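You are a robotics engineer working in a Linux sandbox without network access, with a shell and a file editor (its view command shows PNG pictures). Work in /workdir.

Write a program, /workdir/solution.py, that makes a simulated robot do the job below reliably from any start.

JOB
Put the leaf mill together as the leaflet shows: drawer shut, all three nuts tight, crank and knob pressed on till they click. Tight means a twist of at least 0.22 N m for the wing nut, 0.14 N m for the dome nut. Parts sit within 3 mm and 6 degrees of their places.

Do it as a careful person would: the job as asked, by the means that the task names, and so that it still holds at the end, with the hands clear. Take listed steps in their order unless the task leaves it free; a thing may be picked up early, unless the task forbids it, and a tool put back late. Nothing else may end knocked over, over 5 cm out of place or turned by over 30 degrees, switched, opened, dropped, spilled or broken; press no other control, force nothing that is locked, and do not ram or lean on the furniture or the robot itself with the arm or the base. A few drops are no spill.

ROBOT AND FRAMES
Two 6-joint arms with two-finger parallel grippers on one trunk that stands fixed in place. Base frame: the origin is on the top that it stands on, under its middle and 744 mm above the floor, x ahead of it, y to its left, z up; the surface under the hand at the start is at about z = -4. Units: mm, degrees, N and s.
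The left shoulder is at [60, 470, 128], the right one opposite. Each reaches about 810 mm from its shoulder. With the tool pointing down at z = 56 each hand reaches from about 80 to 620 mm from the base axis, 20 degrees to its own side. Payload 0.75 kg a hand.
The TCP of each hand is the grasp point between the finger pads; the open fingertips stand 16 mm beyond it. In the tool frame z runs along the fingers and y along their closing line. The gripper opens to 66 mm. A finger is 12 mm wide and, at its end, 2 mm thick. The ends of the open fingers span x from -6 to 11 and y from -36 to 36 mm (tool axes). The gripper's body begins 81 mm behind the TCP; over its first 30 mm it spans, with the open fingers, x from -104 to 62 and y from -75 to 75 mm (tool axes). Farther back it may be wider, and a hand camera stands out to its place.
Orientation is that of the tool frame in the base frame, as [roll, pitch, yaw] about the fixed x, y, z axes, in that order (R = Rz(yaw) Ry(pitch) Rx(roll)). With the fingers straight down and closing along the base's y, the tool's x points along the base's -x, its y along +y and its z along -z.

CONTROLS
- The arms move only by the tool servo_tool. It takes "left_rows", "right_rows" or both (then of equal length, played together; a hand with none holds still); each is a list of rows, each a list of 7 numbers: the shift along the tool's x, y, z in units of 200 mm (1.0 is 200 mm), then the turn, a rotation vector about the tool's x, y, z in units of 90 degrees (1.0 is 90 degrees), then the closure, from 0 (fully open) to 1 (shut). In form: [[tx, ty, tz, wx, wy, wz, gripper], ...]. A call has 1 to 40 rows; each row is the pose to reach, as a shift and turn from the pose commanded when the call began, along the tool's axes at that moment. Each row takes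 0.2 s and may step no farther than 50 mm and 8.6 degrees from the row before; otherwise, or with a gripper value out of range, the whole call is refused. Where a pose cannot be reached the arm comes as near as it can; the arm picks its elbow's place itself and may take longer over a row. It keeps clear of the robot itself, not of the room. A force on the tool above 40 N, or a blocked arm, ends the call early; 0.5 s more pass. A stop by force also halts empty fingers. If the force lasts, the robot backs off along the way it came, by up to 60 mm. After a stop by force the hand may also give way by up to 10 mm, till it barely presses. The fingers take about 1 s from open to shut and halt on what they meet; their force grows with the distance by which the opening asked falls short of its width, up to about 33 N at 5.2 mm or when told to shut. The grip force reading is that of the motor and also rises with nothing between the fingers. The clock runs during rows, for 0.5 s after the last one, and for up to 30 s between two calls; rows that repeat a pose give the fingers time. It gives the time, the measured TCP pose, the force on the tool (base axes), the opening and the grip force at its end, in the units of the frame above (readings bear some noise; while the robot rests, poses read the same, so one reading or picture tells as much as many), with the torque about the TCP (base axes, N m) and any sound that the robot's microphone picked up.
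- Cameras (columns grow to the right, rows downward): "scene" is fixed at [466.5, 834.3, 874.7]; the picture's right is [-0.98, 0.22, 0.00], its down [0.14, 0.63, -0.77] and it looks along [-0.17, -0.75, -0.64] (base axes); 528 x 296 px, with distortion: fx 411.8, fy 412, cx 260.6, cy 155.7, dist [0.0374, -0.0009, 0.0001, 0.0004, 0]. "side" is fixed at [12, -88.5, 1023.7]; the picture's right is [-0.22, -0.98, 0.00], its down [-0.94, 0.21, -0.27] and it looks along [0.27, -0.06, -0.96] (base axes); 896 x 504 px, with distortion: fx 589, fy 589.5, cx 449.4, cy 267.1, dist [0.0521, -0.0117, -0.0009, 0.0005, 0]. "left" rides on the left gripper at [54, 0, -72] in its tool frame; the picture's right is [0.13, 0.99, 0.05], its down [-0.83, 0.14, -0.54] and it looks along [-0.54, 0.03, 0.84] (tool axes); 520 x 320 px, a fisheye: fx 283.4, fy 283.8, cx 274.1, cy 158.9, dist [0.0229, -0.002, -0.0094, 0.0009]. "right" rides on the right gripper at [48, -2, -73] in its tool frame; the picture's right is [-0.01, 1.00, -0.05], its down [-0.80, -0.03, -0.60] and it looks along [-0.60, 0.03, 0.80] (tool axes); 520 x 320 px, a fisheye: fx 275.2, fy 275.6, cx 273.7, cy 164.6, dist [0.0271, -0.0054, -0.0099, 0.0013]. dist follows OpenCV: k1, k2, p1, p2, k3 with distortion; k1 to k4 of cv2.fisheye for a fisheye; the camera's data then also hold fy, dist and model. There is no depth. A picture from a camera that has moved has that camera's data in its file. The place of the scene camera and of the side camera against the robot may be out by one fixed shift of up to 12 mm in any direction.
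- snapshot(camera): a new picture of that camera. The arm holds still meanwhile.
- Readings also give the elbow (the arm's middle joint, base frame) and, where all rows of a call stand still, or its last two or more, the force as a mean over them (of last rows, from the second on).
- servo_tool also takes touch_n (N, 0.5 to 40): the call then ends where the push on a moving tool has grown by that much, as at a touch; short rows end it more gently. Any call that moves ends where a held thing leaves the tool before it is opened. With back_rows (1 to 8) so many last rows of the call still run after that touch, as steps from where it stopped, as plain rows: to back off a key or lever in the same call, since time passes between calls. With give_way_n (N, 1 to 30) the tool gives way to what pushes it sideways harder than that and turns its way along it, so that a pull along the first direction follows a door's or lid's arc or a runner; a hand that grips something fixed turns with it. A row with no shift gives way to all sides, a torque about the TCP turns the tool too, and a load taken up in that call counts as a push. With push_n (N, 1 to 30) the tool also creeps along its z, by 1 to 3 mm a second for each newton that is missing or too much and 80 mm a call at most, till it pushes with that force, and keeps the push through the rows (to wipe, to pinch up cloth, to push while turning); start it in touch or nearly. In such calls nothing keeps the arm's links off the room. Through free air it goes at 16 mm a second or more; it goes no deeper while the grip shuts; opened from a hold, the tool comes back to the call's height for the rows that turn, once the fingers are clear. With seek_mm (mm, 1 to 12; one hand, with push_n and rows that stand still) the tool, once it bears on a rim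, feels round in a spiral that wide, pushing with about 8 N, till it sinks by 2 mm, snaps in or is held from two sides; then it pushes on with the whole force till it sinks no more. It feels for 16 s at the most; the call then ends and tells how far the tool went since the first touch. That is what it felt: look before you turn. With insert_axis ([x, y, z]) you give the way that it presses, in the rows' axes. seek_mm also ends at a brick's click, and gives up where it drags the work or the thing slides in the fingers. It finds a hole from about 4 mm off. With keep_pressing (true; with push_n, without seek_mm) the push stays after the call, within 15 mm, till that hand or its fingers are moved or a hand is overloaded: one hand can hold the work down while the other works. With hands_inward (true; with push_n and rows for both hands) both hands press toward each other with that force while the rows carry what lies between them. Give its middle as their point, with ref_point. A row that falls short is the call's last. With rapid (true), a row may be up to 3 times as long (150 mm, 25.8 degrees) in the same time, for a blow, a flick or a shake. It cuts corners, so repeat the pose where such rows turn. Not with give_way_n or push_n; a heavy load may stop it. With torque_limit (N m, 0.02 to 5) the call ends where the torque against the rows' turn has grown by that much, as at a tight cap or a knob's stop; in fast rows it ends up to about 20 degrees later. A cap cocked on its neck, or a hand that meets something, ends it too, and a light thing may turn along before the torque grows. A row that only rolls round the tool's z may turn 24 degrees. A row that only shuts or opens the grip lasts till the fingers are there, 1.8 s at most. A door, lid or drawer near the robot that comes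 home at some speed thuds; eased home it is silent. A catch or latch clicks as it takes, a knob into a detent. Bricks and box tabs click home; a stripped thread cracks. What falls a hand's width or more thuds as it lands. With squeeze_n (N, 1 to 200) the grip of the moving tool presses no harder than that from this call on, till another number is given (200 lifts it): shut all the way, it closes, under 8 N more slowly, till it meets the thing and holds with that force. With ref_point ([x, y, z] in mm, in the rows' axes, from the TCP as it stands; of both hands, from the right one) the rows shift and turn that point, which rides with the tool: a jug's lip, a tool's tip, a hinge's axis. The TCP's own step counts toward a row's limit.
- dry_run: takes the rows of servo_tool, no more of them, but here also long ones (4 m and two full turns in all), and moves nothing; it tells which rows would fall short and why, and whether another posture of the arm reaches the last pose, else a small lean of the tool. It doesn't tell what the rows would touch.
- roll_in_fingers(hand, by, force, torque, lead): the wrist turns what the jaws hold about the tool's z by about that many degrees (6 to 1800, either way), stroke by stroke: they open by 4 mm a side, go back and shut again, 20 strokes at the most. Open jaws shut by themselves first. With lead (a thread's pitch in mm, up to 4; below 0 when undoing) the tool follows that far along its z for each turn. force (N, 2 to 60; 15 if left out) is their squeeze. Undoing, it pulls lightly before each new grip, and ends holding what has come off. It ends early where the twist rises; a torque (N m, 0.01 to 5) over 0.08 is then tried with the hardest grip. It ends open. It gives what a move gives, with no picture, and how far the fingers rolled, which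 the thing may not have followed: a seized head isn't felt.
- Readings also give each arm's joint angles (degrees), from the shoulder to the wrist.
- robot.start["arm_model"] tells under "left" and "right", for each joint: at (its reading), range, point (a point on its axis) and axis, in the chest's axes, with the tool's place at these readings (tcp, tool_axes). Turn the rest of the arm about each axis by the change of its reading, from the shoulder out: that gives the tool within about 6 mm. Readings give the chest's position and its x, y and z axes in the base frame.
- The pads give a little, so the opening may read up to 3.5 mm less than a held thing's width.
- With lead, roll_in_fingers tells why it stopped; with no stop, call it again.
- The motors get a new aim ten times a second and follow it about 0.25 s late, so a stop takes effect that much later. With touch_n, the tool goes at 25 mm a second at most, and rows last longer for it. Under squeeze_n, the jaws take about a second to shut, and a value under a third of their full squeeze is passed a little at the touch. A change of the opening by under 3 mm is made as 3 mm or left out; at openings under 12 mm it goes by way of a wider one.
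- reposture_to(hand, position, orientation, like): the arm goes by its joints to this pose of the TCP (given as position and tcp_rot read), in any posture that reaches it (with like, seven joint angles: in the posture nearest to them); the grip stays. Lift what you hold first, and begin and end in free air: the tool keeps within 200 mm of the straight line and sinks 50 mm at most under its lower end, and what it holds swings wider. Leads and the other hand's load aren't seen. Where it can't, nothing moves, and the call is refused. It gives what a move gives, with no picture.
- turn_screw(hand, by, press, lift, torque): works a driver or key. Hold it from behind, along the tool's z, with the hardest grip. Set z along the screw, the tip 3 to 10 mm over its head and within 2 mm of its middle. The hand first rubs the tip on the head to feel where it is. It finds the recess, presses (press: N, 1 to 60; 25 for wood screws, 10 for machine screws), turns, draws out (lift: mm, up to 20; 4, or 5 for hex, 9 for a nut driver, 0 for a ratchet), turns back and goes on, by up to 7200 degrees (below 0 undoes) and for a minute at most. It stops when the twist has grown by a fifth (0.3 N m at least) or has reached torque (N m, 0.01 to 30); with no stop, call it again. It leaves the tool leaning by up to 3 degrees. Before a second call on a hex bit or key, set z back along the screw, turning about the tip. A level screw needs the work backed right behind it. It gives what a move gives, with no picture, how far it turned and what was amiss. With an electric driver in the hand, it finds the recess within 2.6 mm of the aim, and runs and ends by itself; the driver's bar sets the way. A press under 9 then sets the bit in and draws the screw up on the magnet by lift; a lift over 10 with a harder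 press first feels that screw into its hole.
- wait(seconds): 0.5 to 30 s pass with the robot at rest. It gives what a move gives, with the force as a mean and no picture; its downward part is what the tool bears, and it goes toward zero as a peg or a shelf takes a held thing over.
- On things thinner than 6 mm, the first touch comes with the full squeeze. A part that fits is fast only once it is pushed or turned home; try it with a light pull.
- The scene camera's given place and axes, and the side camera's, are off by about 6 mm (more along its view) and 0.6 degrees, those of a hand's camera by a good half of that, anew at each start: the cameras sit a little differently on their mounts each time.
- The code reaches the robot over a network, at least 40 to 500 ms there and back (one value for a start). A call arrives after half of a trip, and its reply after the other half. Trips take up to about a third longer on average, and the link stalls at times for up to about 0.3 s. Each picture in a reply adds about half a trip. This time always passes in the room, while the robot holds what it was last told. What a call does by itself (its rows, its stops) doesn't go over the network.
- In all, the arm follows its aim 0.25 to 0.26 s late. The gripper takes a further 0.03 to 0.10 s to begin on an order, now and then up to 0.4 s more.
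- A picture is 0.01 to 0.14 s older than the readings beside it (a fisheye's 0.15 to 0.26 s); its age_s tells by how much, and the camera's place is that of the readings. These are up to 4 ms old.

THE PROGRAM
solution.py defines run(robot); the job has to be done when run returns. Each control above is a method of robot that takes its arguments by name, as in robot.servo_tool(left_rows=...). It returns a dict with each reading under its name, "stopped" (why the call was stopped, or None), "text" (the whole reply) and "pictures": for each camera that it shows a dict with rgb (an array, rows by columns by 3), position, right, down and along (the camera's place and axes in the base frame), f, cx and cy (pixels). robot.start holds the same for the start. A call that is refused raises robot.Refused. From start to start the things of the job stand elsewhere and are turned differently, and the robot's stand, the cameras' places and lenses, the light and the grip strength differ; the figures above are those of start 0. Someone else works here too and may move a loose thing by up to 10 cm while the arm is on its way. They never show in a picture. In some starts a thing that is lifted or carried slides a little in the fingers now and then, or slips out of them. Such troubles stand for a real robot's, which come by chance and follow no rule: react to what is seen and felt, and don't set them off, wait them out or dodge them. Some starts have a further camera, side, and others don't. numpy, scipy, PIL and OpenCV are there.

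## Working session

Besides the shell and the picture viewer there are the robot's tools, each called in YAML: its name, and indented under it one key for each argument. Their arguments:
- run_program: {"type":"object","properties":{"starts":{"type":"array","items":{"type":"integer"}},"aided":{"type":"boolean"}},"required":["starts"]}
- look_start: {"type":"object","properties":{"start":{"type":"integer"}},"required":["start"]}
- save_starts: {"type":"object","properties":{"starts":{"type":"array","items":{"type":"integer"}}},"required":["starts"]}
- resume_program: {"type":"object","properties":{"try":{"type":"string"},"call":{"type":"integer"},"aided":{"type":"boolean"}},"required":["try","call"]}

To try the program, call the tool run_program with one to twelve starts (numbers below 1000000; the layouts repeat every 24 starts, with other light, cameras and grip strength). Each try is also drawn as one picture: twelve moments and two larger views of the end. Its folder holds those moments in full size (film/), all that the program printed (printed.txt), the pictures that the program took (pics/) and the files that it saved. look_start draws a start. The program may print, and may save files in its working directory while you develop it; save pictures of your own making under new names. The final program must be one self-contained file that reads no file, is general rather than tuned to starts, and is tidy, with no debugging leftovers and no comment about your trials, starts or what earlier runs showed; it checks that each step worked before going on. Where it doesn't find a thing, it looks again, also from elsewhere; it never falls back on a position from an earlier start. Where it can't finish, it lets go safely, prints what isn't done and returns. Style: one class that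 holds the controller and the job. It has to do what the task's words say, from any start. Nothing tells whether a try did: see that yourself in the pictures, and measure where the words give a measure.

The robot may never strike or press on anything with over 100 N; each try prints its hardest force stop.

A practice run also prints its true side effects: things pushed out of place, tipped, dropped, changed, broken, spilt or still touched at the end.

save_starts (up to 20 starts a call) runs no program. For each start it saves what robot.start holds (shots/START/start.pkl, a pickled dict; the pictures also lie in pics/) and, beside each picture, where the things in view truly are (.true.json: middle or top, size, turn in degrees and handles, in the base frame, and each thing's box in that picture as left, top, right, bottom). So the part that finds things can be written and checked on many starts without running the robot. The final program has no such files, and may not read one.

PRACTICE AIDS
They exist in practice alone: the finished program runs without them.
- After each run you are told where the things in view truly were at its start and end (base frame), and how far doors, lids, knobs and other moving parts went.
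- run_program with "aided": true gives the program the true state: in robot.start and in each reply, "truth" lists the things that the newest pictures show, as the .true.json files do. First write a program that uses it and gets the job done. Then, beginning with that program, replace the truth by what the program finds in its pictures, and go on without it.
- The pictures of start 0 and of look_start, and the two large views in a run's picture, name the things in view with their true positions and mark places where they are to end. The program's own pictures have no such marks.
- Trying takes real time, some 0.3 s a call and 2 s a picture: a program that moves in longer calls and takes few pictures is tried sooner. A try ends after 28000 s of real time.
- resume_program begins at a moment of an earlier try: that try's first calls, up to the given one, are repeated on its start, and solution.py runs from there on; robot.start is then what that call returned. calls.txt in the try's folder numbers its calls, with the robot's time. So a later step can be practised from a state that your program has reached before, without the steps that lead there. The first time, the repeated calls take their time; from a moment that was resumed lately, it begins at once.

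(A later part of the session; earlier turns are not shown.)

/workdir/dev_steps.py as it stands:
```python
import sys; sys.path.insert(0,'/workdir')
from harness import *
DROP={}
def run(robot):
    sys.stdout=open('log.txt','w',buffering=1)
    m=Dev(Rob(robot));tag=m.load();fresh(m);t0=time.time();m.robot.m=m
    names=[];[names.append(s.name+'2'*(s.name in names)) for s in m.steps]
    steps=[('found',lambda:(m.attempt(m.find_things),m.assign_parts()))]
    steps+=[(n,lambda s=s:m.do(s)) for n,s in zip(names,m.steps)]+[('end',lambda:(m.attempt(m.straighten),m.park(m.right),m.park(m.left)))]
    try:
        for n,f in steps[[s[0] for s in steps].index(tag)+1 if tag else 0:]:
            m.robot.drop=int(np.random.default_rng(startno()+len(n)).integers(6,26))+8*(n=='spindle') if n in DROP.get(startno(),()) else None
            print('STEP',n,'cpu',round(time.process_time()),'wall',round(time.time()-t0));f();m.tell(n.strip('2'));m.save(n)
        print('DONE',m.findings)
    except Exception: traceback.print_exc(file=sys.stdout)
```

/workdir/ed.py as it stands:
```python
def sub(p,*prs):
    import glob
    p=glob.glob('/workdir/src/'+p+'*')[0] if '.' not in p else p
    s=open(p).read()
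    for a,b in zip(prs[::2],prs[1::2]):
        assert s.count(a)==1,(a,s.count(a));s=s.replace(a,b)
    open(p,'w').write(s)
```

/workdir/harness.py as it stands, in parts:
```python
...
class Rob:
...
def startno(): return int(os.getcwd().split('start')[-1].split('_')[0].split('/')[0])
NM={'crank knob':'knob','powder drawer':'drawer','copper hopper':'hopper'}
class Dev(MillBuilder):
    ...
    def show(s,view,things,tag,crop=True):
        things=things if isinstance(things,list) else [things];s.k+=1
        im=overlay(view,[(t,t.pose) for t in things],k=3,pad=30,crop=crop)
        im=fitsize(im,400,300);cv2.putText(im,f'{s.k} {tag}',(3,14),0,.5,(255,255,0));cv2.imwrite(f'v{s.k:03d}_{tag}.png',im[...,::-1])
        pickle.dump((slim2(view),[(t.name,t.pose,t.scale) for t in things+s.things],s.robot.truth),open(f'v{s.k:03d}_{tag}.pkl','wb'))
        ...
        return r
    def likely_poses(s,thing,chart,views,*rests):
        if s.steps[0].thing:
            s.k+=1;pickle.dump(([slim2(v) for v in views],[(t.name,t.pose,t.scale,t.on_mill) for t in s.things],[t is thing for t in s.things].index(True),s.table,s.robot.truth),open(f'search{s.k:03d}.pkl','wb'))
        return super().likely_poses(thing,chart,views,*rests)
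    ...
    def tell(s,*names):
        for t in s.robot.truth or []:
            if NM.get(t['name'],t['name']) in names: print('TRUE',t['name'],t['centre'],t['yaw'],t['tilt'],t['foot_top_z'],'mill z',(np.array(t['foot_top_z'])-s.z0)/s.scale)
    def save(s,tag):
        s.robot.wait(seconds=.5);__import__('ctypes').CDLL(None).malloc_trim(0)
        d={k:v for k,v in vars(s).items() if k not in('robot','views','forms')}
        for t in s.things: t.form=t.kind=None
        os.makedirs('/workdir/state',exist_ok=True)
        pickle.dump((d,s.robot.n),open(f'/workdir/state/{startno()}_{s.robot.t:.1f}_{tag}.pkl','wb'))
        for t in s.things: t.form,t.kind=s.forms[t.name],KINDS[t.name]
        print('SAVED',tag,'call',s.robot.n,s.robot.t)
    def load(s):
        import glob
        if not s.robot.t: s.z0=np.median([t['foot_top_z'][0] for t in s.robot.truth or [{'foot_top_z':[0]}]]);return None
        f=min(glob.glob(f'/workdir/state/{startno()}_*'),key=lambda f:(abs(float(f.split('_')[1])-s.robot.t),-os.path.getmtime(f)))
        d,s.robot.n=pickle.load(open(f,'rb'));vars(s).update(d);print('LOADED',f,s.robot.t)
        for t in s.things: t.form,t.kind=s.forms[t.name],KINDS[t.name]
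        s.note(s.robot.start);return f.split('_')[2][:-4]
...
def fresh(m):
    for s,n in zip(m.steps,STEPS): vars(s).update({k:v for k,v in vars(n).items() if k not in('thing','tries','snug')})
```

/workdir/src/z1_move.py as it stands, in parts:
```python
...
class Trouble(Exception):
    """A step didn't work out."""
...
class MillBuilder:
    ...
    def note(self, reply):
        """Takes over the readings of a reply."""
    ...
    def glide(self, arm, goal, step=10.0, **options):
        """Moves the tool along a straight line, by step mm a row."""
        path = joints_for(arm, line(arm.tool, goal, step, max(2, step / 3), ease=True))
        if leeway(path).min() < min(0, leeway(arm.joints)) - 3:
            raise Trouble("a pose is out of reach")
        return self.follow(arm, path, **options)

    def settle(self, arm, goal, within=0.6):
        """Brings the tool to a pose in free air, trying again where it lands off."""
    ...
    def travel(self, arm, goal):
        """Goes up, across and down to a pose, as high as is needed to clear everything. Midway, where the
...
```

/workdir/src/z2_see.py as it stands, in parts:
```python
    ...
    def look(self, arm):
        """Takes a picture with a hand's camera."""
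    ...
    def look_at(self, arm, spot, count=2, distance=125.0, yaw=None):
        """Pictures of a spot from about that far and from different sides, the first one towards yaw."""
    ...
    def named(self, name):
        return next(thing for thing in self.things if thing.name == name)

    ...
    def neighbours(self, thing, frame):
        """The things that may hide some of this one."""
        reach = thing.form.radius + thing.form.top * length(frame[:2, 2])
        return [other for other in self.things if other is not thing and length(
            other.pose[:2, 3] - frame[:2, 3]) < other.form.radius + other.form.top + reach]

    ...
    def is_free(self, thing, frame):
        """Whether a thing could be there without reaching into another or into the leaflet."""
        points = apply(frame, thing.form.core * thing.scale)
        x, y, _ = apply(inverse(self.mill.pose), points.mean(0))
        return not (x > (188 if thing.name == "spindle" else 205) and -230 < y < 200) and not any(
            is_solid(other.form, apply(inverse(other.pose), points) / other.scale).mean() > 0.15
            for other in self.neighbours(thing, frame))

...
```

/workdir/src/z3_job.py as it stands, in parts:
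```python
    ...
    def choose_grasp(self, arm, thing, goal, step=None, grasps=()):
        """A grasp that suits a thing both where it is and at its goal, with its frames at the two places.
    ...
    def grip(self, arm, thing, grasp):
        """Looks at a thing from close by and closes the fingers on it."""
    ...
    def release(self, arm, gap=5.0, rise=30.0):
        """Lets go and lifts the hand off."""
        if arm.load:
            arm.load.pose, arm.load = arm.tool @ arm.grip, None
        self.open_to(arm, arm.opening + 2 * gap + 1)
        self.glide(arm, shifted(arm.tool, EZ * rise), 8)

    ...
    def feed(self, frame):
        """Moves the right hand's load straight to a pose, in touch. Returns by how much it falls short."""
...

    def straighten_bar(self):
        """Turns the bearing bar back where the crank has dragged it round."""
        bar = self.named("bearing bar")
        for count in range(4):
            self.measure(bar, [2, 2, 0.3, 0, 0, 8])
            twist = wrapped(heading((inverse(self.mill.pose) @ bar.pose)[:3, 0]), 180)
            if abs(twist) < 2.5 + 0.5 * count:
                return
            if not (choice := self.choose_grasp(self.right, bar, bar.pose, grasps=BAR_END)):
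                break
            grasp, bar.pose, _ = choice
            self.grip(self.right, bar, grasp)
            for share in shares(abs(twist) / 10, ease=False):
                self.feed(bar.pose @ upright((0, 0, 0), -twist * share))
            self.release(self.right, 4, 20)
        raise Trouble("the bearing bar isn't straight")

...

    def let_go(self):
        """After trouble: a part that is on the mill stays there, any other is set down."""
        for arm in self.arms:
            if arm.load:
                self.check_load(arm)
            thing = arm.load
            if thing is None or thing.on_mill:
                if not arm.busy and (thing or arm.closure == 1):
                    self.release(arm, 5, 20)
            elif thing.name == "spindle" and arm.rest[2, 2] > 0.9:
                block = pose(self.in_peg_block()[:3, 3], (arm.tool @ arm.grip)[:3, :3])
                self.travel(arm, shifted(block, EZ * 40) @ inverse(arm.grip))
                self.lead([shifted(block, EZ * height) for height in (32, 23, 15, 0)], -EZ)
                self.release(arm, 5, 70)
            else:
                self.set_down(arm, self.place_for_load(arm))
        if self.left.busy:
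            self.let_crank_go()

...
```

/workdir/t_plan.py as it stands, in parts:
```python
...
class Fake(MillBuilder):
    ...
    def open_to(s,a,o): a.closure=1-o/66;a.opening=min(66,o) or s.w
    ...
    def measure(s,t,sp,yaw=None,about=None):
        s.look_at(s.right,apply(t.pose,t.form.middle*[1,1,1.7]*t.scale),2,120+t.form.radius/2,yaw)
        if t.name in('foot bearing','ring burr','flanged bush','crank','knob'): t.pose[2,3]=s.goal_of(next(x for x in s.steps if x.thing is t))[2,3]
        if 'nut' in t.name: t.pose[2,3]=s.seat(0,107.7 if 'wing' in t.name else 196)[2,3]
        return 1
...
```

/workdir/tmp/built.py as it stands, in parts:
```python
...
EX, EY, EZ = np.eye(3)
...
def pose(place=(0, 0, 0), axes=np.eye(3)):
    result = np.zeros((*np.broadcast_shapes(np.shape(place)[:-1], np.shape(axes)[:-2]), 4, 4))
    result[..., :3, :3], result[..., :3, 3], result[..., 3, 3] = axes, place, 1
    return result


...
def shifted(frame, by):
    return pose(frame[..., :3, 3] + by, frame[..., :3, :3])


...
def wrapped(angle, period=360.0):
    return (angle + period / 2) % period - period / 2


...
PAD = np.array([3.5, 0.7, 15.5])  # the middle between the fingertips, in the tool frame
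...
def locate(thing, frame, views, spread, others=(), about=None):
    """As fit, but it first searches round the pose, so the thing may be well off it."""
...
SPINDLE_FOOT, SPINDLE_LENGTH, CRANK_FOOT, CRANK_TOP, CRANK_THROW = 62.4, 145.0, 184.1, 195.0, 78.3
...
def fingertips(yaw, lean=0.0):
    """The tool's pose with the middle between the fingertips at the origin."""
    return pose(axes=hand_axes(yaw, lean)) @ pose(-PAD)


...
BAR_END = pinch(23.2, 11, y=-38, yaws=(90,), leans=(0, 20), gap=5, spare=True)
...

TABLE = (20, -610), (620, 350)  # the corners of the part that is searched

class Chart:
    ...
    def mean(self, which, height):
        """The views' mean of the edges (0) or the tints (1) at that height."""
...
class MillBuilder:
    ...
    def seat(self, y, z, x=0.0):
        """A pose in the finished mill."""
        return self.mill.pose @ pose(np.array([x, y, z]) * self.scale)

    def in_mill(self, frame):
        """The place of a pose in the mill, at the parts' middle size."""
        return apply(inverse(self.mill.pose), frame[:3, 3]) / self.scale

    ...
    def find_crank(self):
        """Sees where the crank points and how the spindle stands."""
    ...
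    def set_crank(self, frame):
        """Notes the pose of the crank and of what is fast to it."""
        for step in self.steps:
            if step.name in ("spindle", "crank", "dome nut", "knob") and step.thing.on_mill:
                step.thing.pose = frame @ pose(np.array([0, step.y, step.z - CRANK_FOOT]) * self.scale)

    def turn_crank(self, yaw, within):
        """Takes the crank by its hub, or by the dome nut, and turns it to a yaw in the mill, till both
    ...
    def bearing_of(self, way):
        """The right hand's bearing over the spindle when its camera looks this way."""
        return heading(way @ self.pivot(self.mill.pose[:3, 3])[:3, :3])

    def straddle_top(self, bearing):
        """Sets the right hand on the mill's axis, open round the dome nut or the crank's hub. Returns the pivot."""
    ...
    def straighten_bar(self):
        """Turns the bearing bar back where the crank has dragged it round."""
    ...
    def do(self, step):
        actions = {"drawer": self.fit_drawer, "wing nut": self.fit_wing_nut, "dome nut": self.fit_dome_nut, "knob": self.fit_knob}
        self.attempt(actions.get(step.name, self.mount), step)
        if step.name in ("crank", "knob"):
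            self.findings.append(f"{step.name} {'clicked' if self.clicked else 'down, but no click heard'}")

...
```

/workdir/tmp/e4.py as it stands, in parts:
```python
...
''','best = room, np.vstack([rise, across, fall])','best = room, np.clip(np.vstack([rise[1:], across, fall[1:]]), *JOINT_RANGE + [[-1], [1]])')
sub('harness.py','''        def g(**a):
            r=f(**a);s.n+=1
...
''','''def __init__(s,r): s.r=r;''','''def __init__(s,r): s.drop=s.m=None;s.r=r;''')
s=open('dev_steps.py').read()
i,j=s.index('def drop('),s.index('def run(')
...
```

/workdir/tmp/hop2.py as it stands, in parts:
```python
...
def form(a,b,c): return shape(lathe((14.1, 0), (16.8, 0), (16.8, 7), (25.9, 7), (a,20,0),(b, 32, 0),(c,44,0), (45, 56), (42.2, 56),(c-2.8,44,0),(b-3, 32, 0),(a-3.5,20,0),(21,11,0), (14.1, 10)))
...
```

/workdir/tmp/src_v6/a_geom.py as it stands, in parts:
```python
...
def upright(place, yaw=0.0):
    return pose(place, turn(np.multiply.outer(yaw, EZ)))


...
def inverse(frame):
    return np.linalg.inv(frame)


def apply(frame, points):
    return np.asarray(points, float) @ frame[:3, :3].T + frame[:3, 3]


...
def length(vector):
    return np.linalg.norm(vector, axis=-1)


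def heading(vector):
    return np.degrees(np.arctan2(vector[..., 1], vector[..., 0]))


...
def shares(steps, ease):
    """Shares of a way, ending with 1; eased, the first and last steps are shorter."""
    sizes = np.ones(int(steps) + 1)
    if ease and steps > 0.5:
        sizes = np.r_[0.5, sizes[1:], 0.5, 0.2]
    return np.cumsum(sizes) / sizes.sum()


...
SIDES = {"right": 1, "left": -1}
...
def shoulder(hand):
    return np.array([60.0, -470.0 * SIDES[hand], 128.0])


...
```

View /workdir/tmp/a.png

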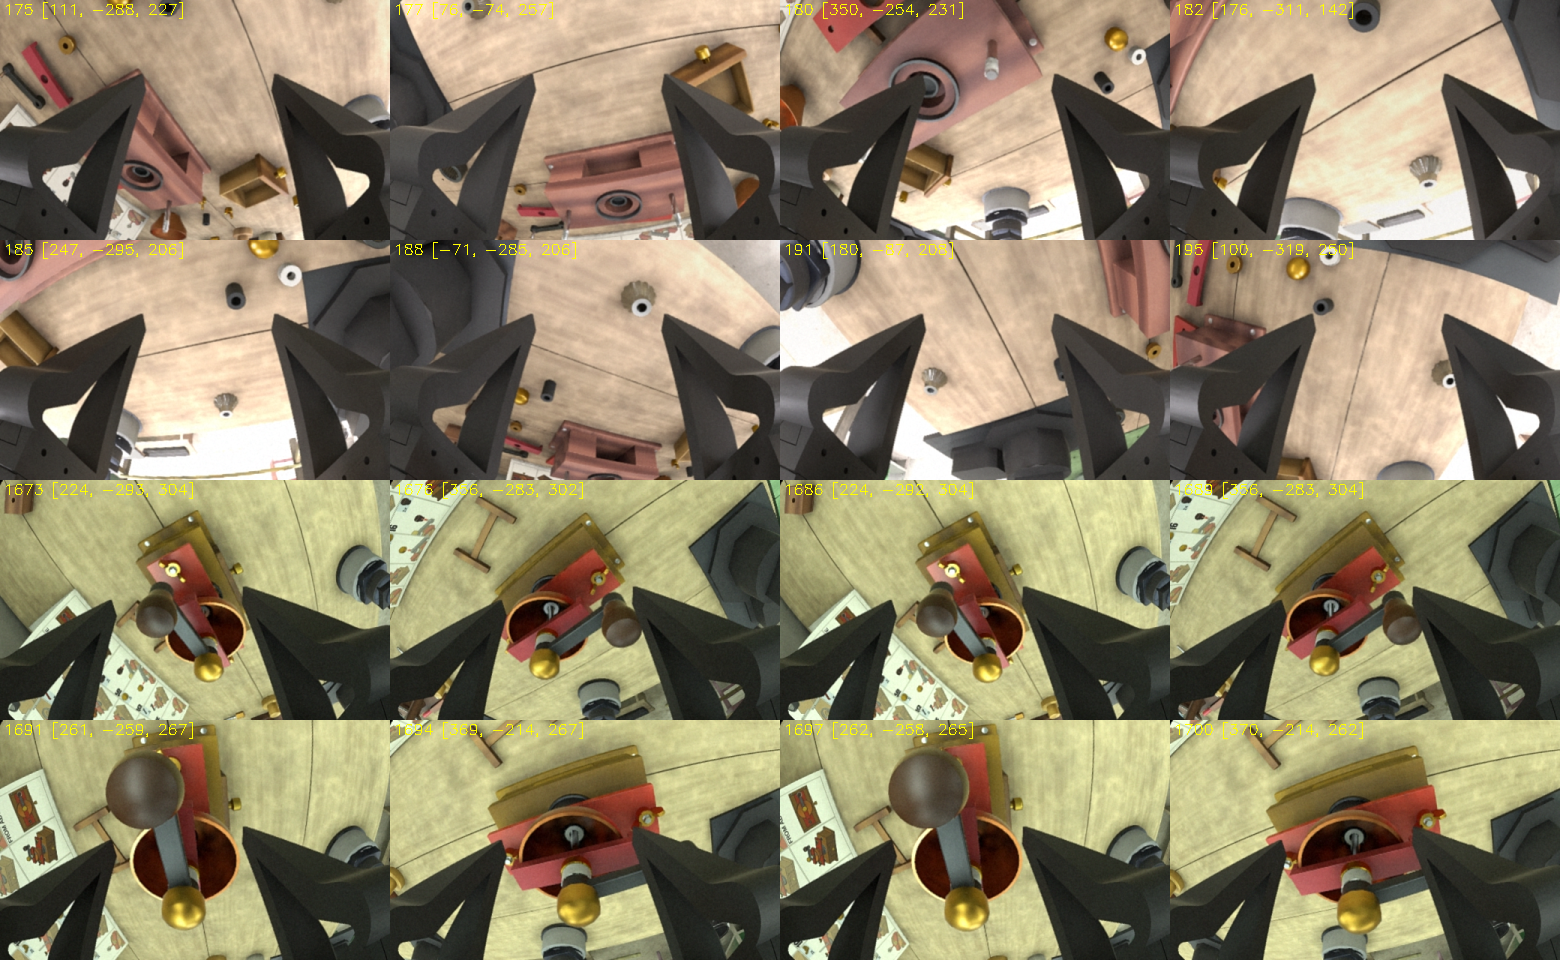

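```bash
cd /workdir && for d in runs/04[4-6]*; do grep -q "^STEP end" $d/log.txt && { echo "== $d $(grep '^base' $d/log.txt | awk '{gsub(/[][]/,"");printf "%.1f %.1f yaw %.1f s %.3f", $3,$4,$6,$7}')"; awk '/^STEP end/{on=1} on' $d/log.txt | awk '/^  #/{t=$2} /^nudged/{printf "%s NUDGE %s%s%s%s; ",t,$2,$3,$4,$5} /^TRUE (dome|copper)/{printf "%s %s %s%s t%s; ",t,$3,$4,$5,$8} /^measure (crank|bearing)/{gsub(/[][]/,""); sub(/bearing /,"");printf "m-%s %s,%s y%s; ",$2,$5,$6,$8} /^width/{printf "GRIP; "} END{print ""}' | sed 's/\.0,/,/g'; }; done
```

```text
== runs/045_start59 336.1 -132.2 yaw 0.4 s 0.980
m-bar 0.84,-1.34 y-4.8; GRIP; m-bar -0.11,-2. y-0.3; m-crank 1.42,-3.48 y-1.3; 4596s NUDGE [2.595.58199.48]; 4596s hopper [330,-130, t0; 4596s nut [333,-125, t3; m-crank 2.83,2.22 y0.6; m-crank -1.02,1.67 y0.4; 4644s hopper [330,-130, t0; 4644s nut [331,-129, t1; m-bar 0.42,1.96 y-0.3; 
== runs/046_start64 320.6 -95.9 yaw -2.4 s 1.079
m-bar -0.01,-2.45 y-2.8; GRIP; m-bar 0.15,-1.83 y-0.5; m-crank 1.4,-1.79 y-1.5; 3255s NUDGE [2.134.03198.7; 3255s hopper [315,-95, t0; 3255s nut [319,-92, t2; m-crank 2.8,1.22 y-0.7; m-crank 1.01,0.29 y-0.6; 3298s hopper [315,-96, t0; 3298s nut [316,-97, t0; m-bar -0.82,-0.71 y-1.6; 
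== runs/046_start82 327.6 -122.2 yaw -0.1 s 0.976
m-bar 0.54,-0.64 y-4.6; GRIP; m-bar 0.3,-1.45 y-0.4; m-crank 1.91,-2.63 y0.1; 3628s NUDGE [0.655.42200.06]; 3628s hopper [335,-116, t1; 3628s nut [338,-113, t2; m-crank 2.99,2.71 y-0.3; m-crank 1.68,-1.08 y0.3; m-crank 0.41,-1.33 y0.3; 3701s hopper [335,-117, t0; 3701s nut [337,-120, t1; m-bar 0.84,-0.37 y-1.0; 
== runs/046_start85 354.8 -209.4 yaw 3.0 s 1.004
m-bar 0.68,-1.99 y-6.4; GRIP; m-bar 0.31,-1.35 y-179.5; m-crank 1.09,-3.09 y0.8; 3340s NUDGE [1.195.16199.52]; 3340s hopper [354,-210, t0; 3340s nut [357,-207, t2; m-crank 1.81,4.06 y1.3; m-crank 1.72,3.24 y-0.0; m-crank 0.13,-1.3 y0.8; 3413s hopper [354,-211, t0; 3413s nut [356,-214, t1; m-bar -0.1,-0.5 y-179.3; 
```

```bash
cd /workdir && rm -rf runs/04[0-2]_* && cat > solution.py <<'EOF'
import sys; sys.path.insert(0,'/workdir')
from harness import *
def track(m,secs,tag,dt=10):
    t0=m.robot.t;v=m.look_at(m.right,m.seat(0,175)[:3,3],1,150,0)[0]
    while True:
        o=[]
        for name,spread in (('dome nut',[1,2.5,.1,0,0,0]),('bearing bar',[1,2,.1,0,0,2]),('hopper',[1,1,.1,0,0,0]),('clamp plate',[1,1,.1,0,0,0])):
            t=m.named(name);f,q=locate(t,t.pose,[v],spread,m.neighbours(t,t.pose),pose(t.pose[:3,3],m.mill.pose[:3,:3]))
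            tr=[x['centre'][:2] for x in m.robot.truth if NM.get(x['name'],x['name'])==name]
            o.append(f"{name[:4]} {m.in_mill(f)[0]:.1f} {m.in_mill(f)[1]:.2f} {tr and [int(c) for c in tr[0]]}")
        print('TRACK',tag,round(m.robot.t-t0),' | '.join(o))
        if m.robot.t-t0>secs: break
        m.note(m.robot.wait(seconds=dt));v=m.look(m.right);dt=min(30,dt*1.5)
def nudge(m,depth,hold):
    arm=m.right
    bearing = wrapped(m.bearing_of(m.mill.pose[:3, 0]), 180)
    middle = m.straddle_top(bearing) @ fingertips(bearing)
    gap = (arm.opening - 25.8 * m.scale) / 2
    m.glide(arm, shifted(middle, m.mill.pose[:3, 1] * (gap + depth)), 1.5, push=0 * EZ)
    if hold: m.note(m.robot.wait(seconds=hold))
    m.show(m.look(arm), m.named('crank'), "nudge", False); print("nudged", m.in_mill(arm.tool @ pose(PAD)) - EY * gap,arm.force); m.tell("dome nut", "hopper")
    m.glide(arm, middle, 1, push=0 * EZ)
    m.glide(arm, shifted(middle, EZ * 40))
def run(robot):
    sys.stdout=open('log.txt','w',buffering=1)
    m=Dev(Rob(robot));tag=m.load();fresh(m);t0=time.time();m.robot.m=m
    try:
        print('STEP dome');m.do(m.steps[-2]);print('STEP knob');m.do(m.steps[-1]);m.save('knob');print(m.findings,time.time()-t0)
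        print('STEP end');m.straighten_bar();m.turn_crank(0,2.5)
        track(m,150,'before')
        for depth,hold in ((7.5,0),(7.5,20),(11,0),(11,20)):
            m.find_crank();nudge(m,depth,hold);track(m,120,f'n{depth}/{hold}',6)
    except Exception: traceback.print_exc(file=sys.stdout)
EOF
```

```text
(no output)
```

resume_program:
  try: "046_start86"
  call: 1134
  aided: true

```text
start 86: the program ran to its end; ended at 4277 s after 399 calls; force stops 0; side effects: none; picture: runs/049_start86/film.png
truly, at the start (base frame, mm): powder drawer middle [286.0, 19.0, 13.0], turned -110.0 degrees; foot bearing middle [211.0, -323.0, 3.0], turned -132.0 degrees; spindle middle [498.0, -467.0, 67.0], turned -99.0 degrees; cone burr middle [171.0, -330.0, 4.0], turned -103.0 degrees; ring burr middle [216.0, -501.0, 5.0], turned -94.0 degrees; spacer middle [162.0, 28.0, 5.0], turned -80.0 degrees; spacer middle [394.0, 208.0, 5.0], turned -112.0 degrees; clamp plate middle [464.0, -114.0, 7.0], turned 90.0 degrees; copper hopper middle [480.0, 84.0, 19.0], turned -98.0 degrees; bearing bar middle [382.0, -331.0, -1.0], turned -85.0 degrees; flanged bush middle [375.0, 20.0, -2.0], turned -93.0 degrees; nylon collar middle [233.0, -188.0, -3.0], turned -120.0 degrees; wing nut middle [300.0, -352.0, 1.0], turned -89.0 degrees; wing nut middle [325.0, 161.0, 1.0], turned -99.0 degrees; crank middle [468.0, -314.0, 7.0], turned -90.0 degrees; dome nut middle [325.0, -439.0, 1.0], turned -106.0 degrees
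truly, at the end (base frame, mm): powder drawer middle [311.0, -156.0, 25.0], turned -94.0 degrees; spindle middle [332.0, -156.0, 125.0], turned -51.0 degrees; cone burr middle [330.0, -156.0, 85.0], turned 124.0 degrees; ring burr middle [329.0, -158.0, 76.0], turned -141.0 degrees; spacer middle [335.0, -85.0, 76.0], turned -161.0 degrees; clamp plate middle [330.0, -157.0, 94.0], turned 86.0 degrees; copper hopper middle [330.0, -155.0, 119.0], turned -124.0 degrees; bearing bar middle [333.0, -155.0, 146.0], turned 88.0 degrees; flanged bush middle [333.0, -155.0, 155.0], turned 49.0 degrees; nylon collar middle [333.0, -155.0, 168.0], turned -95.0 degrees; wing nut middle [325.0, -230.0, 108.0], turned -166.0 degrees; wing nut middle [335.0, -85.0, 108.0], turned 24.0 degrees; crank middle [329.0, -193.0, 190.0], turned -97.0 degrees; dome nut middle [334.0, -155.0, 196.0], turned 105.0 degrees; plate rest middle [451.0, -103.0, -3.0], turned -90.0 degrees; coconut bundle middle [249.0, 328.0, 11.0]
```

```bash
cd /workdir; grep -E "^TRACK|^nudged|Trace|Error|TROUBLE" runs/049_start86/log.txt | cut -c1-170;  awk '/^STEP end/{on=1} on' runs/049_start86/log.txt | grep -A2 ^nudged | grep TRUE
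```

```text
TRACK before 9 dome 1.4 -3.14 [330, -161] | bear 0.3 -0.87 [331, -159] | hopp -1.2 -0.03 [329, -158] | clam -0.0 1.12 [330, -157]
TRACK before 21 dome 1.4 -3.08 [330, -161] | bear 0.4 -0.88 [331, -159] | hopp -1.2 -0.01 [329, -158] | clam 0.0 1.12 [330, -157]
TRACK before 38 dome 1.3 -3.12 [330, -161] | bear 0.3 -0.99 [331, -159] | hopp -1.2 -0.09 [329, -158] | clam -0.0 1.01 [330, -157]
TRACK before 62 dome 1.4 -3.16 [330, -161] | bear 0.4 -0.99 [331, -159] | hopp -1.2 -0.07 [329, -158] | clam 0.0 1.02 [330, -157]
TRACK before 94 dome 1.4 -3.10 [330, -161] | bear 0.4 -0.94 [331, -159] | hopp -1.2 -0.05 [329, -158] | clam 0.1 1.04 [330, -157]
TRACK before 126 dome 1.4 -3.07 [330, -161] | bear 0.3 -0.94 [331, -159] | hopp -1.2 -0.02 [329, -158] | clam 0.0 1.08 [330, -157]
TRACK before 158 dome 1.5 -3.09 [330, -161] | bear 0.4 -0.89 [331, -159] | hopp -1.2 -0.01 [329, -158] | clam 0.0 1.09 [330, -157]
nudged [  0.88   5.43 199.09] [-2.3 -3.7 -1.8]
TRACK n7.5/0 5 dome 2.2 0.65 [331, -157] | bear 0.8 1.30 [331, -156] | hopp -1.1 1.63 [329, -156] | clam 0.0 0.96 [330, -157]
TRACK n7.5/0 12 dome 2.2 0.71 [331, -157] | bear 0.8 1.29 [331, -156] | hopp -1.1 1.63 [329, -156] | clam 0.0 0.93 [330, -157]
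TRACK n7.5/0 24 dome 2.2 0.66 [331, -157] | bear 0.8 1.30 [331, -156] | hopp -1.1 1.66 [329, -156] | clam -0.1 0.96 [330, -157]
TRACK n7.5/0 39 dome 2.2 0.58 [331, -157] | bear 0.8 1.23 [331, -156] | hopp -1.1 1.59 [329, -156] | clam -0.0 0.85 [330, -157]
TRACK n7.5/0 61 dome 2.1 0.57 [331, -157] | bear 0.8 1.24 [331, -156] | hopp -1.1 1.60 [329, -156] | clam -0.1 0.89 [330, -157]
TRACK n7.5/0 93 dome 2.2 0.57 [331, -157] | bear 0.8 1.29 [331, -156] | hopp -1.1 1.61 [329, -156] | clam -0.0 0.93 [330, -157]
TRACK n7.5/0 125 dome 2.3 0.63 [331, -157] | bear 0.8 1.29 [331, -156] | hopp -1.1 1.66 [329, -156] | clam 0.0 1.04 [330, -157]
nudged [  1.01   6.03 198.99] [-2.6 -2.7 -1.8]
TRACK n7.5/20 5 dome 4.0 2.92 [333, -155] | bear 1.7 2.94 [332, -155] | hopp -0.6 2.23 [329, -155] | clam 0.4 1.08 [330, -157]
TRACK n7.5/20 13 dome 3.9 3.00 [333, -155] | bear 1.7 2.95 [332, -155] | hopp -0.6 2.21 [329, -155] | clam 0.4 1.03 [330, -157]
TRACK n7.5/20 24 dome 4.0 2.96 [333, -155] | bear 1.7 2.98 [332, -155] | hopp -0.6 2.21 [329, -155] | clam 0.4 1.06 [330, -157]
TRACK n7.5/20 39 dome 4.0 2.98 [333, -155] | bear 1.7 2.85 [332, -155] | hopp -0.6 2.15 [329, -155] | clam 0.4 1.00 [330, -157]
TRACK n7.5/20 61 dome 4.0 2.99 [333, -155] | bear 1.7 2.90 [332, -155] | hopp -0.5 2.17 [329, -155] | clam 0.4 1.01 [330, -157]
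TRACK n7.5/20 93 dome 4.1 2.83 [333, -155] | bear 1.7 2.89 [332, -155] | hopp -0.6 2.18 [329, -155] | clam 0.4 1.07 [330, -157]
TRACK n7.5/20 125 dome 4.0 2.87 [333, -155] | bear 1.7 2.87 [332, -155] | hopp -0.6 2.25 [329, -155] | clam 0.3 1.04 [330, -157]
nudged [  1.14   7.85 198.82] [-2.8 -5.4 -1.7]
TRACK n11/0 5 dome 4.4 2.51 [334, -155] | bear 1.6 2.62 [332, -155] | hopp -0.8 2.09 [329, -155] | clam -0.1 0.87 [330, -157]
TRACK n11/0 13 dome 4.3 2.43 [334, -155] | bear 1.5 2.64 [332, -155] | hopp -0.8 2.05 [329, -155] | clam -0.1 0.88 [330, -157]
TRACK n11/0 24 dome 4.3 2.50 [334, -155] | bear 1.5 2.62 [332, -155] | hopp -0.8 2.09 [329, -155] | clam -0.1 0.89 [330, -157]
TRACK n11/0 39 dome 4.3 2.52 [334, -155] | bear 1.6 2.71 [332, -155] | hopp -0.8 2.10 [329, -155] | clam -0.1 0.91 [330, -157]
TRACK n11/0 61 dome 4.4 2.56 [334, -155] | bear 1.6 2.69 [332, -155] | hopp -0.8 2.08 [329, -155] | clam -0.0 0.94 [330, -157]
TRACK n11/0 93 dome 4.4 2.44 [334, -155] | bear 1.6 2.64 [332, -155] | hopp -0.7 2.05 [329, -155] | clam 0.0 0.93 [330, -157]
TRACK n11/0 125 dome 4.4 2.58 [334, -155] | bear 1.6 2.64 [332, -155] | hopp -0.7 2.04 [329, -155] | clam 0.0 0.89 [330, -157]
nudged [  1.55   8.52 199.2 ] [-2.8 -4.9 -0.5]
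TRACK n11/20 5 dome 5.0 3.16 [334, -155] | bear 2.2 3.17 [333, -155] | hopp -0.2 2.34 [330, -155] | clam 0.0 1.12 [330, -157]
TRACK n11/20 13 dome 5.0 3.20 [334, -155] | bear 2.2 3.14 [333, -155] | hopp -0.2 2.34 [330, -155] | clam 0.0 1.12 [330, -157]
TRACK n11/20 24 dome 5.0 3.10 [334, -155] | bear 2.3 3.07 [333, -155] | hopp -0.2 2.30 [330, -155] | clam 0.0 1.06 [330, -157]
TRACK n11/20 39 dome 4.9 3.12 [334, -155] | bear 2.2 3.08 [333, -155] | hopp -0.2 2.26 [330, -155] | clam 0.0 1.07 [330, -157]
TRACK n11/20 61 dome 5.0 3.15 [334, -155] | bear 2.2 3.11 [333, -155] | hopp -0.2 2.31 [330, -155] | clam 0.0 1.08 [330, -157]
TRACK n11/20 93 dome 4.9 3.10 [334, -155] | bear 2.2 3.02 [333, -155] | hopp -0.2 2.22 [330, -155] | clam 0.1 0.86 [330, -157]
TRACK n11/20 125 dome 5.0 3.15 [334, -155] | bear 2.3 3.04 [333, -155] | hopp -0.2 2.24 [330, -155] | clam 0.1 0.89 [330, -157]
TRUE copper hopper [329.0, -156.0, 119.0] -126.0 0 [91.0, 146.0] mill z [101.19 156.85]
TRUE dome nut [331.0, -152.0, 196.0] 107.0 2 [185.0, 206.0] mill z [196.31 217.56]
TRUE copper hopper [329.0, -155.0, 119.0] -126.0 0 [91.0, 146.0] mill z [101.19 156.85]
TRUE dome nut [332.0, -152.0, 196.0] 105.0 3 [185.0, 207.0] mill z [196.31 218.57]
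TRUE copper hopper [329.0, -155.0, 119.0] -126.0 1 [90.0, 148.0] mill z [100.18 158.87]
TRUE dome nut [334.0, -150.0, 196.0] 105.0 4 [185.0, 207.0] mill z [196.31 218.57]
TRUE copper hopper [330.0, -155.0, 119.0] -124.0 1 [90.0, 148.0] mill z [100.18 158.87]
TRUE dome nut [335.0, -150.0, 196.0] 104.0 4 [185.0, 207.0] mill z [196.31 218.57]
```

```bash
cd /workdir && cat > tmp/e3.py <<'EOF'
import sys,re; sys.path.insert(0,'/workdir')
from ed import sub
s=open('src/z3_job.py').read()
a=s.index('    def straighten_bar');b=s.index('    def let_go')
s=s[:a]+'''    def bar_twist(self):
        """Sees how far the crank has dragged the bearing bar round."""
        bar = self.named("bearing bar")
        self.measure(bar, [2, 2, 0, 0, 0, 8], yaw=-20)
        return wrapped(heading((inverse(self.mill.pose) @ bar.pose)[:3, 0]), 180)

    def straighten_bar(self):
        bar = self.named("bearing bar")
        for count in range(3):
            twist = self.bar_twist()
            if abs(twist) < 2 + 0.5 * count or not (choice := self.choose_grasp(self.right, bar, bar.pose, grasps=BAR_END)):
                return
            grasp, bar.pose, _ = choice
            self.grip(self.right, bar, grasp)
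            for share in shares(abs(twist) / 10, ease=False):
                self.feed(bar.pose @ upright((0, 0, 0), -twist * share))
            self.release(self.right, 4, 20)

    def nudge(self, spot, width, way):
        """Pushes a round part of that width this way till its middle is at the spot. The hand stands
        still beyond the spot, so that only one of the closing fingers meets the part."""
        arm, outwards = self.right, heading(spot - shoulder("right"))
        tool = pose(spot + 3 * way) @ fingertips(outwards + wrapped(heading(way) + 90 - outwards, 180))
        arm.closure = 0.0
        self.travel(arm, shifted(tool, EZ * 30))
        self.settle(arm, tool, 0.8)
        self.open_to(arm, width + 2 * (apply(arm.tool, PAD) - spot) @ way)
        self.open_to(arm, 66)
        self.glide(arm, shifted(tool, EZ * 30))

    def straighten(self):
        """Sets the bearing bar and the crank as the leaflet shows them, and the spindle upright. The top has
        to be nudged past its place by its play, most of all against the crank's weight, and farther each time."""
        dome, knob, pushes = ("dome nut", 0, CRANK_TOP + 4.5, 25.8), ("knob", -CRANK_THROW, CRANK_TOP + 17, 27.4), []
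        self.straighten_bar()
        self.turn_crank(0, 8)
        for count in range(15):
            misses = [(part, axis, -np.sign(off)) for part, axis in ((dome, 1), (dome, 0), (knob, 0))
                      if abs(off := self.in_mill(self.named(part[0]).pose)[axis]) > 0.9 + 0.1 * count]
            print("top", self.in_mill(self.named("dome nut").pose)[:2], self.in_mill(self.named("knob").pose)[0].round(2), misses[:1]); self.tell("dome nut", "hopper") #D
            if not misses:
                if abs(self.bar_twist()) > 4.5:
                    raise Trouble("the bearing bar isn't straight")
                return
            (name, y, z, width), axis, sign = push = misses[0]
            way, play = sign * self.mill.pose[:3, axis], 2 + 2 * sign if axis else 1.0 * (name == "dome nut")
            self.nudge(self.seat(y, z)[:3, 3] + way * (play + 1.2 * min(pushes.count(push), 4)), width * self.scale, way)
            pushes.append(push)
            self.find_crank()
        raise Trouble("the spindle doesn't stand upright")

'''+s[b:]
open('src/z3_job.py','w').write(s)
sub('f_','TABLE = (20, -610)','TABLE = (-90, -610)')
sub('z2','''        """Whether a thing could be there without reaching into another or into the leaflet."""
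        points = apply(frame, thing.form.core * thing.scale)
        x, y, _ = apply(inverse(self.mill.pose), points.mean(0))
        return not (x > (188 if thing.name == "spindle" else 205) and -230 < y < 200) and not any(
''','''        """Whether a thing could be there without reaching into another, into the leaflet or into the robot."""
        points = apply(frame, thing.form.core * thing.scale)
        x, y, _ = apply(inverse(self.mill.pose), middle := points.mean(0))
        off_robot = length((middle - [0 * EZ, *map(shoulder, SIDES)])[:, :2]).min()
        return off_robot > 60 and not (x > (188 if thing.name == "spindle" else 205) and -230 < y < 200) and not any(
''')
EOF
python tmp/e3.py; grep -n "^SIDES\|^def shoulder" -A2 src/a_geom.py; cat t_plan.py | head -40; cat t_find.py
```

```text
95:SIDES = {"right": 1, "left": -1}
96-UPPER_ARM, FOREARM, HAND_LENGTH = np.array([59.55, 0.0, 300.0]), 300.0, 199.7
97-JOINT_AXES = (EZ, EY, EY, EZ, EY, EZ)
--
109:def shoulder(hand):
110-    return np.array([60.0, -470.0 * SIDES[hand], 128.0])
111-
from harness import *
import io,contextlib
F=build_forms()
import lib; lib.nearest_views=lambda *a:[];lib.build_forms=lambda:F;lib.locate=lambda t,f,*a,**k:(f,1)
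from scipy.interpolate import RegularGridInterpolator as RG
KO=RG(([-15,0,20,35],[0,25,90,145,165,181]),[[121,138,180,205,205,205],[135,155,176,172,166,166],[205,200,183,148,131,131],[240,230,186,142,128,128]])
class Fake(MillBuilder):
    def __init__(s,n):
        st=pickle.load(open(f'shots/{n}/start.pkl','rb'));super().__init__(SimpleNamespace(start=st,Refused=ZeroDivisionError))
        A,s.table,_,_=pickle.load(open(f'data/survey{n}.pkl','rb'));s.notes=[];s.cur='';s.rowsn=0
        for a,b in zip(s.arms,A): a.errors=b.errors;s.set(a,joints_for(a,[PARKED[a.name]])[0])
        for nm,p,c in pickle.load(open(f'data/things{n}.pkl','rb')):
            s.scale=c;t=s.new_thing(nm);t.pose=p;s.things.append(t)
        s.mill=s.things[0];s.plate_rest=apply(s.named("clamp plate").pose, table_grid((-55, -80), (56, 81), 10, 0).reshape(-1, 3));s.assign_parts()
    def set(s,a,j): a.joints=np.array(j);a.tool=tool_poses(a.name,a.joints[None],a.errors)[0]
    def follow(s,a,path,**k):
        path=np.array(path);l=leeway(path).min();s.rowsn+=len(path)
        if a.closure<1: a.opening=66-66*a.closure
        if l<0: s.notes.append(f'{s.cur}:lee{l:.0f}j{np.minimum(path-JOINT_RANGE[0],JOINT_RANGE[1]-path).min(0).argmin()+1}{a.name[0]}@{sys._getframe(2).f_code.co_name}')
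        P=hand_points(a.opening);T=tool_poses(a.name,path[::2],a.errors);c=s.room(a.load)(T,P[P[:,2]<-30],6).min()
        if c<1.9 and sys._getframe(2).f_code.co_name!='stroke' and s.cur!='bar': s.notes.append(f'{s.cur}:hit{c:.1f}@{sys._getframe(2).f_code.co_name}')
        if not all(s.is_allowed(a,t,103) for t in T[T[:,2,3]<90]): s.notes.append(f'{s.cur}:body@{sys._getframe(2).f_code.co_name}')
        if a.load: s.hi=max(getattr(s,'hi',0),(T@a.grip)[:,2,3].max())
        s.set(a,path[-1]);s.clicked=sys._getframe(2).f_code.co_name in("press_home","fit_knob") and sys._getframe(1).f_code.co_name=="press" or s.clicked;return {'stopped':None}
    def open_to(s,a,o): a.closure=1-o/66;a.opening=min(66,o) or s.w
    def grip(s,a,t,g): s.w=g.width*t.scale;super().grip(a,t,g)
    def look(s,a): return None
    def show(s,*a):pass
    def tell(s,*a):pass
    def refit(s,*a): return True
    def find_again(s,t):
        if t.pose[2,2]>.5 and t.name!='wing nut': t.pose=upright((*t.pose[:2,3],s.table),heading(t.pose[:3,0]))
    def likeness(s,*a): return 1
    def check_grip(s,a): pass
    def stroke(s,st,p,t): s.sweep(p,-110);st.snug+=1;s.w=25.5*s.scale;return st.snug>2
    def is_allowed(s,a,t,r=110):
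        p=(apply(t,PAD)-shoulder(a.name))*[1,1,0];y=abs(wrapped(heading(-t[:3,0])-heading(p)));l=np.clip(90-arccos(t[:3,2]@unit(-t[:3,0]*[1,1,0])),-15,35)
        return length(p)-(r-105)>KO([l,y])[0]
    def look_at(s,a,p,c=2,*r,**k):
        v=super().look_at(a,p,c,*r,**k)
from harness import *
import io,contextlib
F=build_forms()
for s in sys.argv[1:]:
    m=MillBuilder.__new__(MillBuilder);m.forms=F;m.scale=1;m.things=[]
    m.arms,m.table,m.views,T=pickle.load(open(f'data/survey{s}.pkl','rb'));[fat(v) for v in m.views]
    t0=time.process_time();o=io.StringIO()
    with contextlib.redirect_stdout(o): m.chart_things(m.views)
    L=['/'.join(x.split()[-1].replace('0.','') for x in l.split('[')[:2]) for l in o.getvalue().split('\n') if l.startswith('likely')];bad=[]
    for t in T:
        n=NM.get(t['name'],t['name'])
        if not m.named(n): continue
        d=min(length(apply(x.pose,{'drawer':[28,0,0],'crank':[0,-39,0]}.get(n,[0,0,0]))[:2]-t['centre'][:2]) for x in m.things if x.name==n)
        if d>14:bad.append((n,round(d)))
    p=m.mill.pose[:3,3]
    print(s,'%.0fs %.3f'%(time.process_time()-t0,m.scale),bad or '',flush=True)
    if 0: pickle.dump([(t.name,t.pose,t.scale) for t in m.things],open(f'data/things{s}.pkl','wb'))
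```

```bash
cd /workdir && sed -n '41,80p' t_plan.py
```

```text
        if len(v)<c: s.notes.append(f'{s.cur}:views{len(v)}')
        return v
    def find_spindle(s):
        s.look_at(s.right,s.seat(0,195)[:3,3],2,135);s.named('spindle').pose=s.seat(0,SPINDLE_FOOT)@pose(axes=turn(turn(EZ*rng.uniform(0,360))@EX*(1 if s.named('flanged bush').on_mill else 3.8)));return 1
    def measure(s,t,sp,yaw=None,about=None):
        s.look_at(s.right,apply(t.pose,t.form.middle*[1,1,1.7]*t.scale),2,120+t.form.radius/2,yaw)
        if t.name in('foot bearing','ring burr','flanged bush','crank','knob'): t.pose[2,3]=s.goal_of(next(x for x in s.steps if x.thing is t))[2,3]
        if 'nut' in t.name: t.pose[2,3]=s.seat(0,107.7 if 'wing' in t.name else 196)[2,3]
        return 1
    def twist(s): b=s.named('bearing bar');b.pose=b.pose@upright((0,0,0),9)
    def move_aside(s,st):
        p=st.thing.pose[:2,3].round();s.hi=0
        if not super().move_aside(st): return False
        return not s.notes.append(f'>{st.name.split()[-1][:4]}'+('' if p[1]>0 else 'R')+(f'^{s.hi:.0f}{p}{st.thing.pose[:2,3].round()}'.replace(' ','') if s.hi>75 else ''))
if __name__=='__main__':
  for n in map(int,sys.argv[1:]):
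    rng=np.random.default_rng(n);m=Fake(n);t0=time.process_time()
    with contextlib.redirect_stdout(open(f'tmp/plan{n}.txt','w')):
        for st in m.steps:
            m.cur=st.name.split()[-1]
            try: {"drawer": m.fit_drawer, "wing nut": m.fit_wing_nut, "dome nut":m.fit_dome_nut,"knob": lambda st:(m.fit_knob(st),m.twist(),m.straighten())}.get(st.name,m.mount)(st)
            except Trouble as e:
                m.notes.append(f'!!{st.name}: {e} @{[f.name for f in traceback.extract_tb(e.__traceback__)][-3:]}');st.thing.pose=m.seat(st.y,st.z,FRONT*(st.name=='drawer'));st.thing.on_mill=True;m.right.load=m.left.load=None
    print(n,f'{time.process_time()-t0:.0f}s',*dict.fromkeys(m.notes),flush=True)
```

```bash
cd /workdir && python - <<'EOF'
from ed import sub
sub('t_plan.py','''    def twist(s): b=s.named('bearing bar');b.pose=b.pose@upright((0,0,0),9)
''','''    def twist(s): b=s.named('bearing bar');b.pose=b.pose@upright((0,0,0),9)@pose(EY*2.5*np.sign(-b.pose[1,1]));s.todo=[(0,-4,0),(0,4,0),(3,0,0),(-3,0,0),(0,0,4),(0,0,-4),(0,0,0)];s.set_crank(s.seat(-3.5,CRANK_FOOT));s.cur='end'
    def find_crank(s):
        super().find_crank()
        if getattr(s,'todo',0): x,y,a=s.todo.pop(0);s.set_crank(s.seat(y,CRANK_FOOT,x)@upright((0,0,0),a))
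''','def open_to(s,a,o): a.closure=1-o/66','def open_to(s,a,o): a.closure=1-o/66')
EOF
(timeout 560 python t_plan.py 18 0 15 17 20 3 > tmp/p1.txt 2>&1 &  timeout 560 python t_find.py 0 1 2 3 4 5 6 7 8 9 10 11 12 13 14 15 16 17 18 19 20 21 22 23 > tmp/p2.txt 2>&1; wait); cut -c1-250 tmp/p1.txt; cat tmp/p2.txt | tr '\n' ';'
```

```text
18 20s >burr >burrR >spac >nut >hopp >nutR^180[177.-397.][290.-360.]
0 20s >collR >spac plate:hit1.4@settle plate:hit1.8@take >nut
15 20s >spac >platR^244[437.-93.][190.-41.] >nut
17 23s >bearR >spac >platR^241[465.-27.][210.-21.] >nut >hopp >collR^102[287.-177.][210.-180.]
20 24s >bushR >spac >platR^260[432.-30.][170.-101.] >nut >hopp
3 21s >bearR >spac >nut^88[410.247.][210.20.] >hopp >coll
0 20s 0.982 ;1 20s 0.998 ;2 20s 0.997 ;3 22s 0.990 ;4 22s 1.036 ;5 22s 0.983 ;6 23s 0.994 ;7 23s 0.995 ;8 22s 0.949 ;9 20s 1.042 ;10 20s 0.977 ;11 20s 0.981 ;12 21s 1.086 ;13 22s 1.004 ;14 22s 0.989 ;15 23s 1.016 ;16 22s 1.080 ;17 23s 1.021 ;18 22s 0.947 ;19 23s 1.048 ;20 23s 1.080 ;21 21s 0.945 ;22 21s 0.971 ;23 21s 1.010 ;
```

```bash
cd /workdir && python - <<'EOF'
from ed import sub
sub('harness.py','''    def likely_poses(s,''','''    watch=()
    def feed(s,frame):
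        r=super().feed(frame)
        if s.right.load and s.right.load.name in s.watch:
            t=s.right.load;t.pose=s.right.tool@s.right.grip;s.show(s.look(s.right),t,'feed',False);s.tell('spindle','foot bearing',t.name)
        return r
    def likely_poses(s,''')
sub('dev_steps.py',"    names=[];","    m.watch={92:('spindle','cone burr')}.get(startno(),())\n    names=[];")
EOF
cp dev_steps.py solution.py
```

```text
(no output)
```

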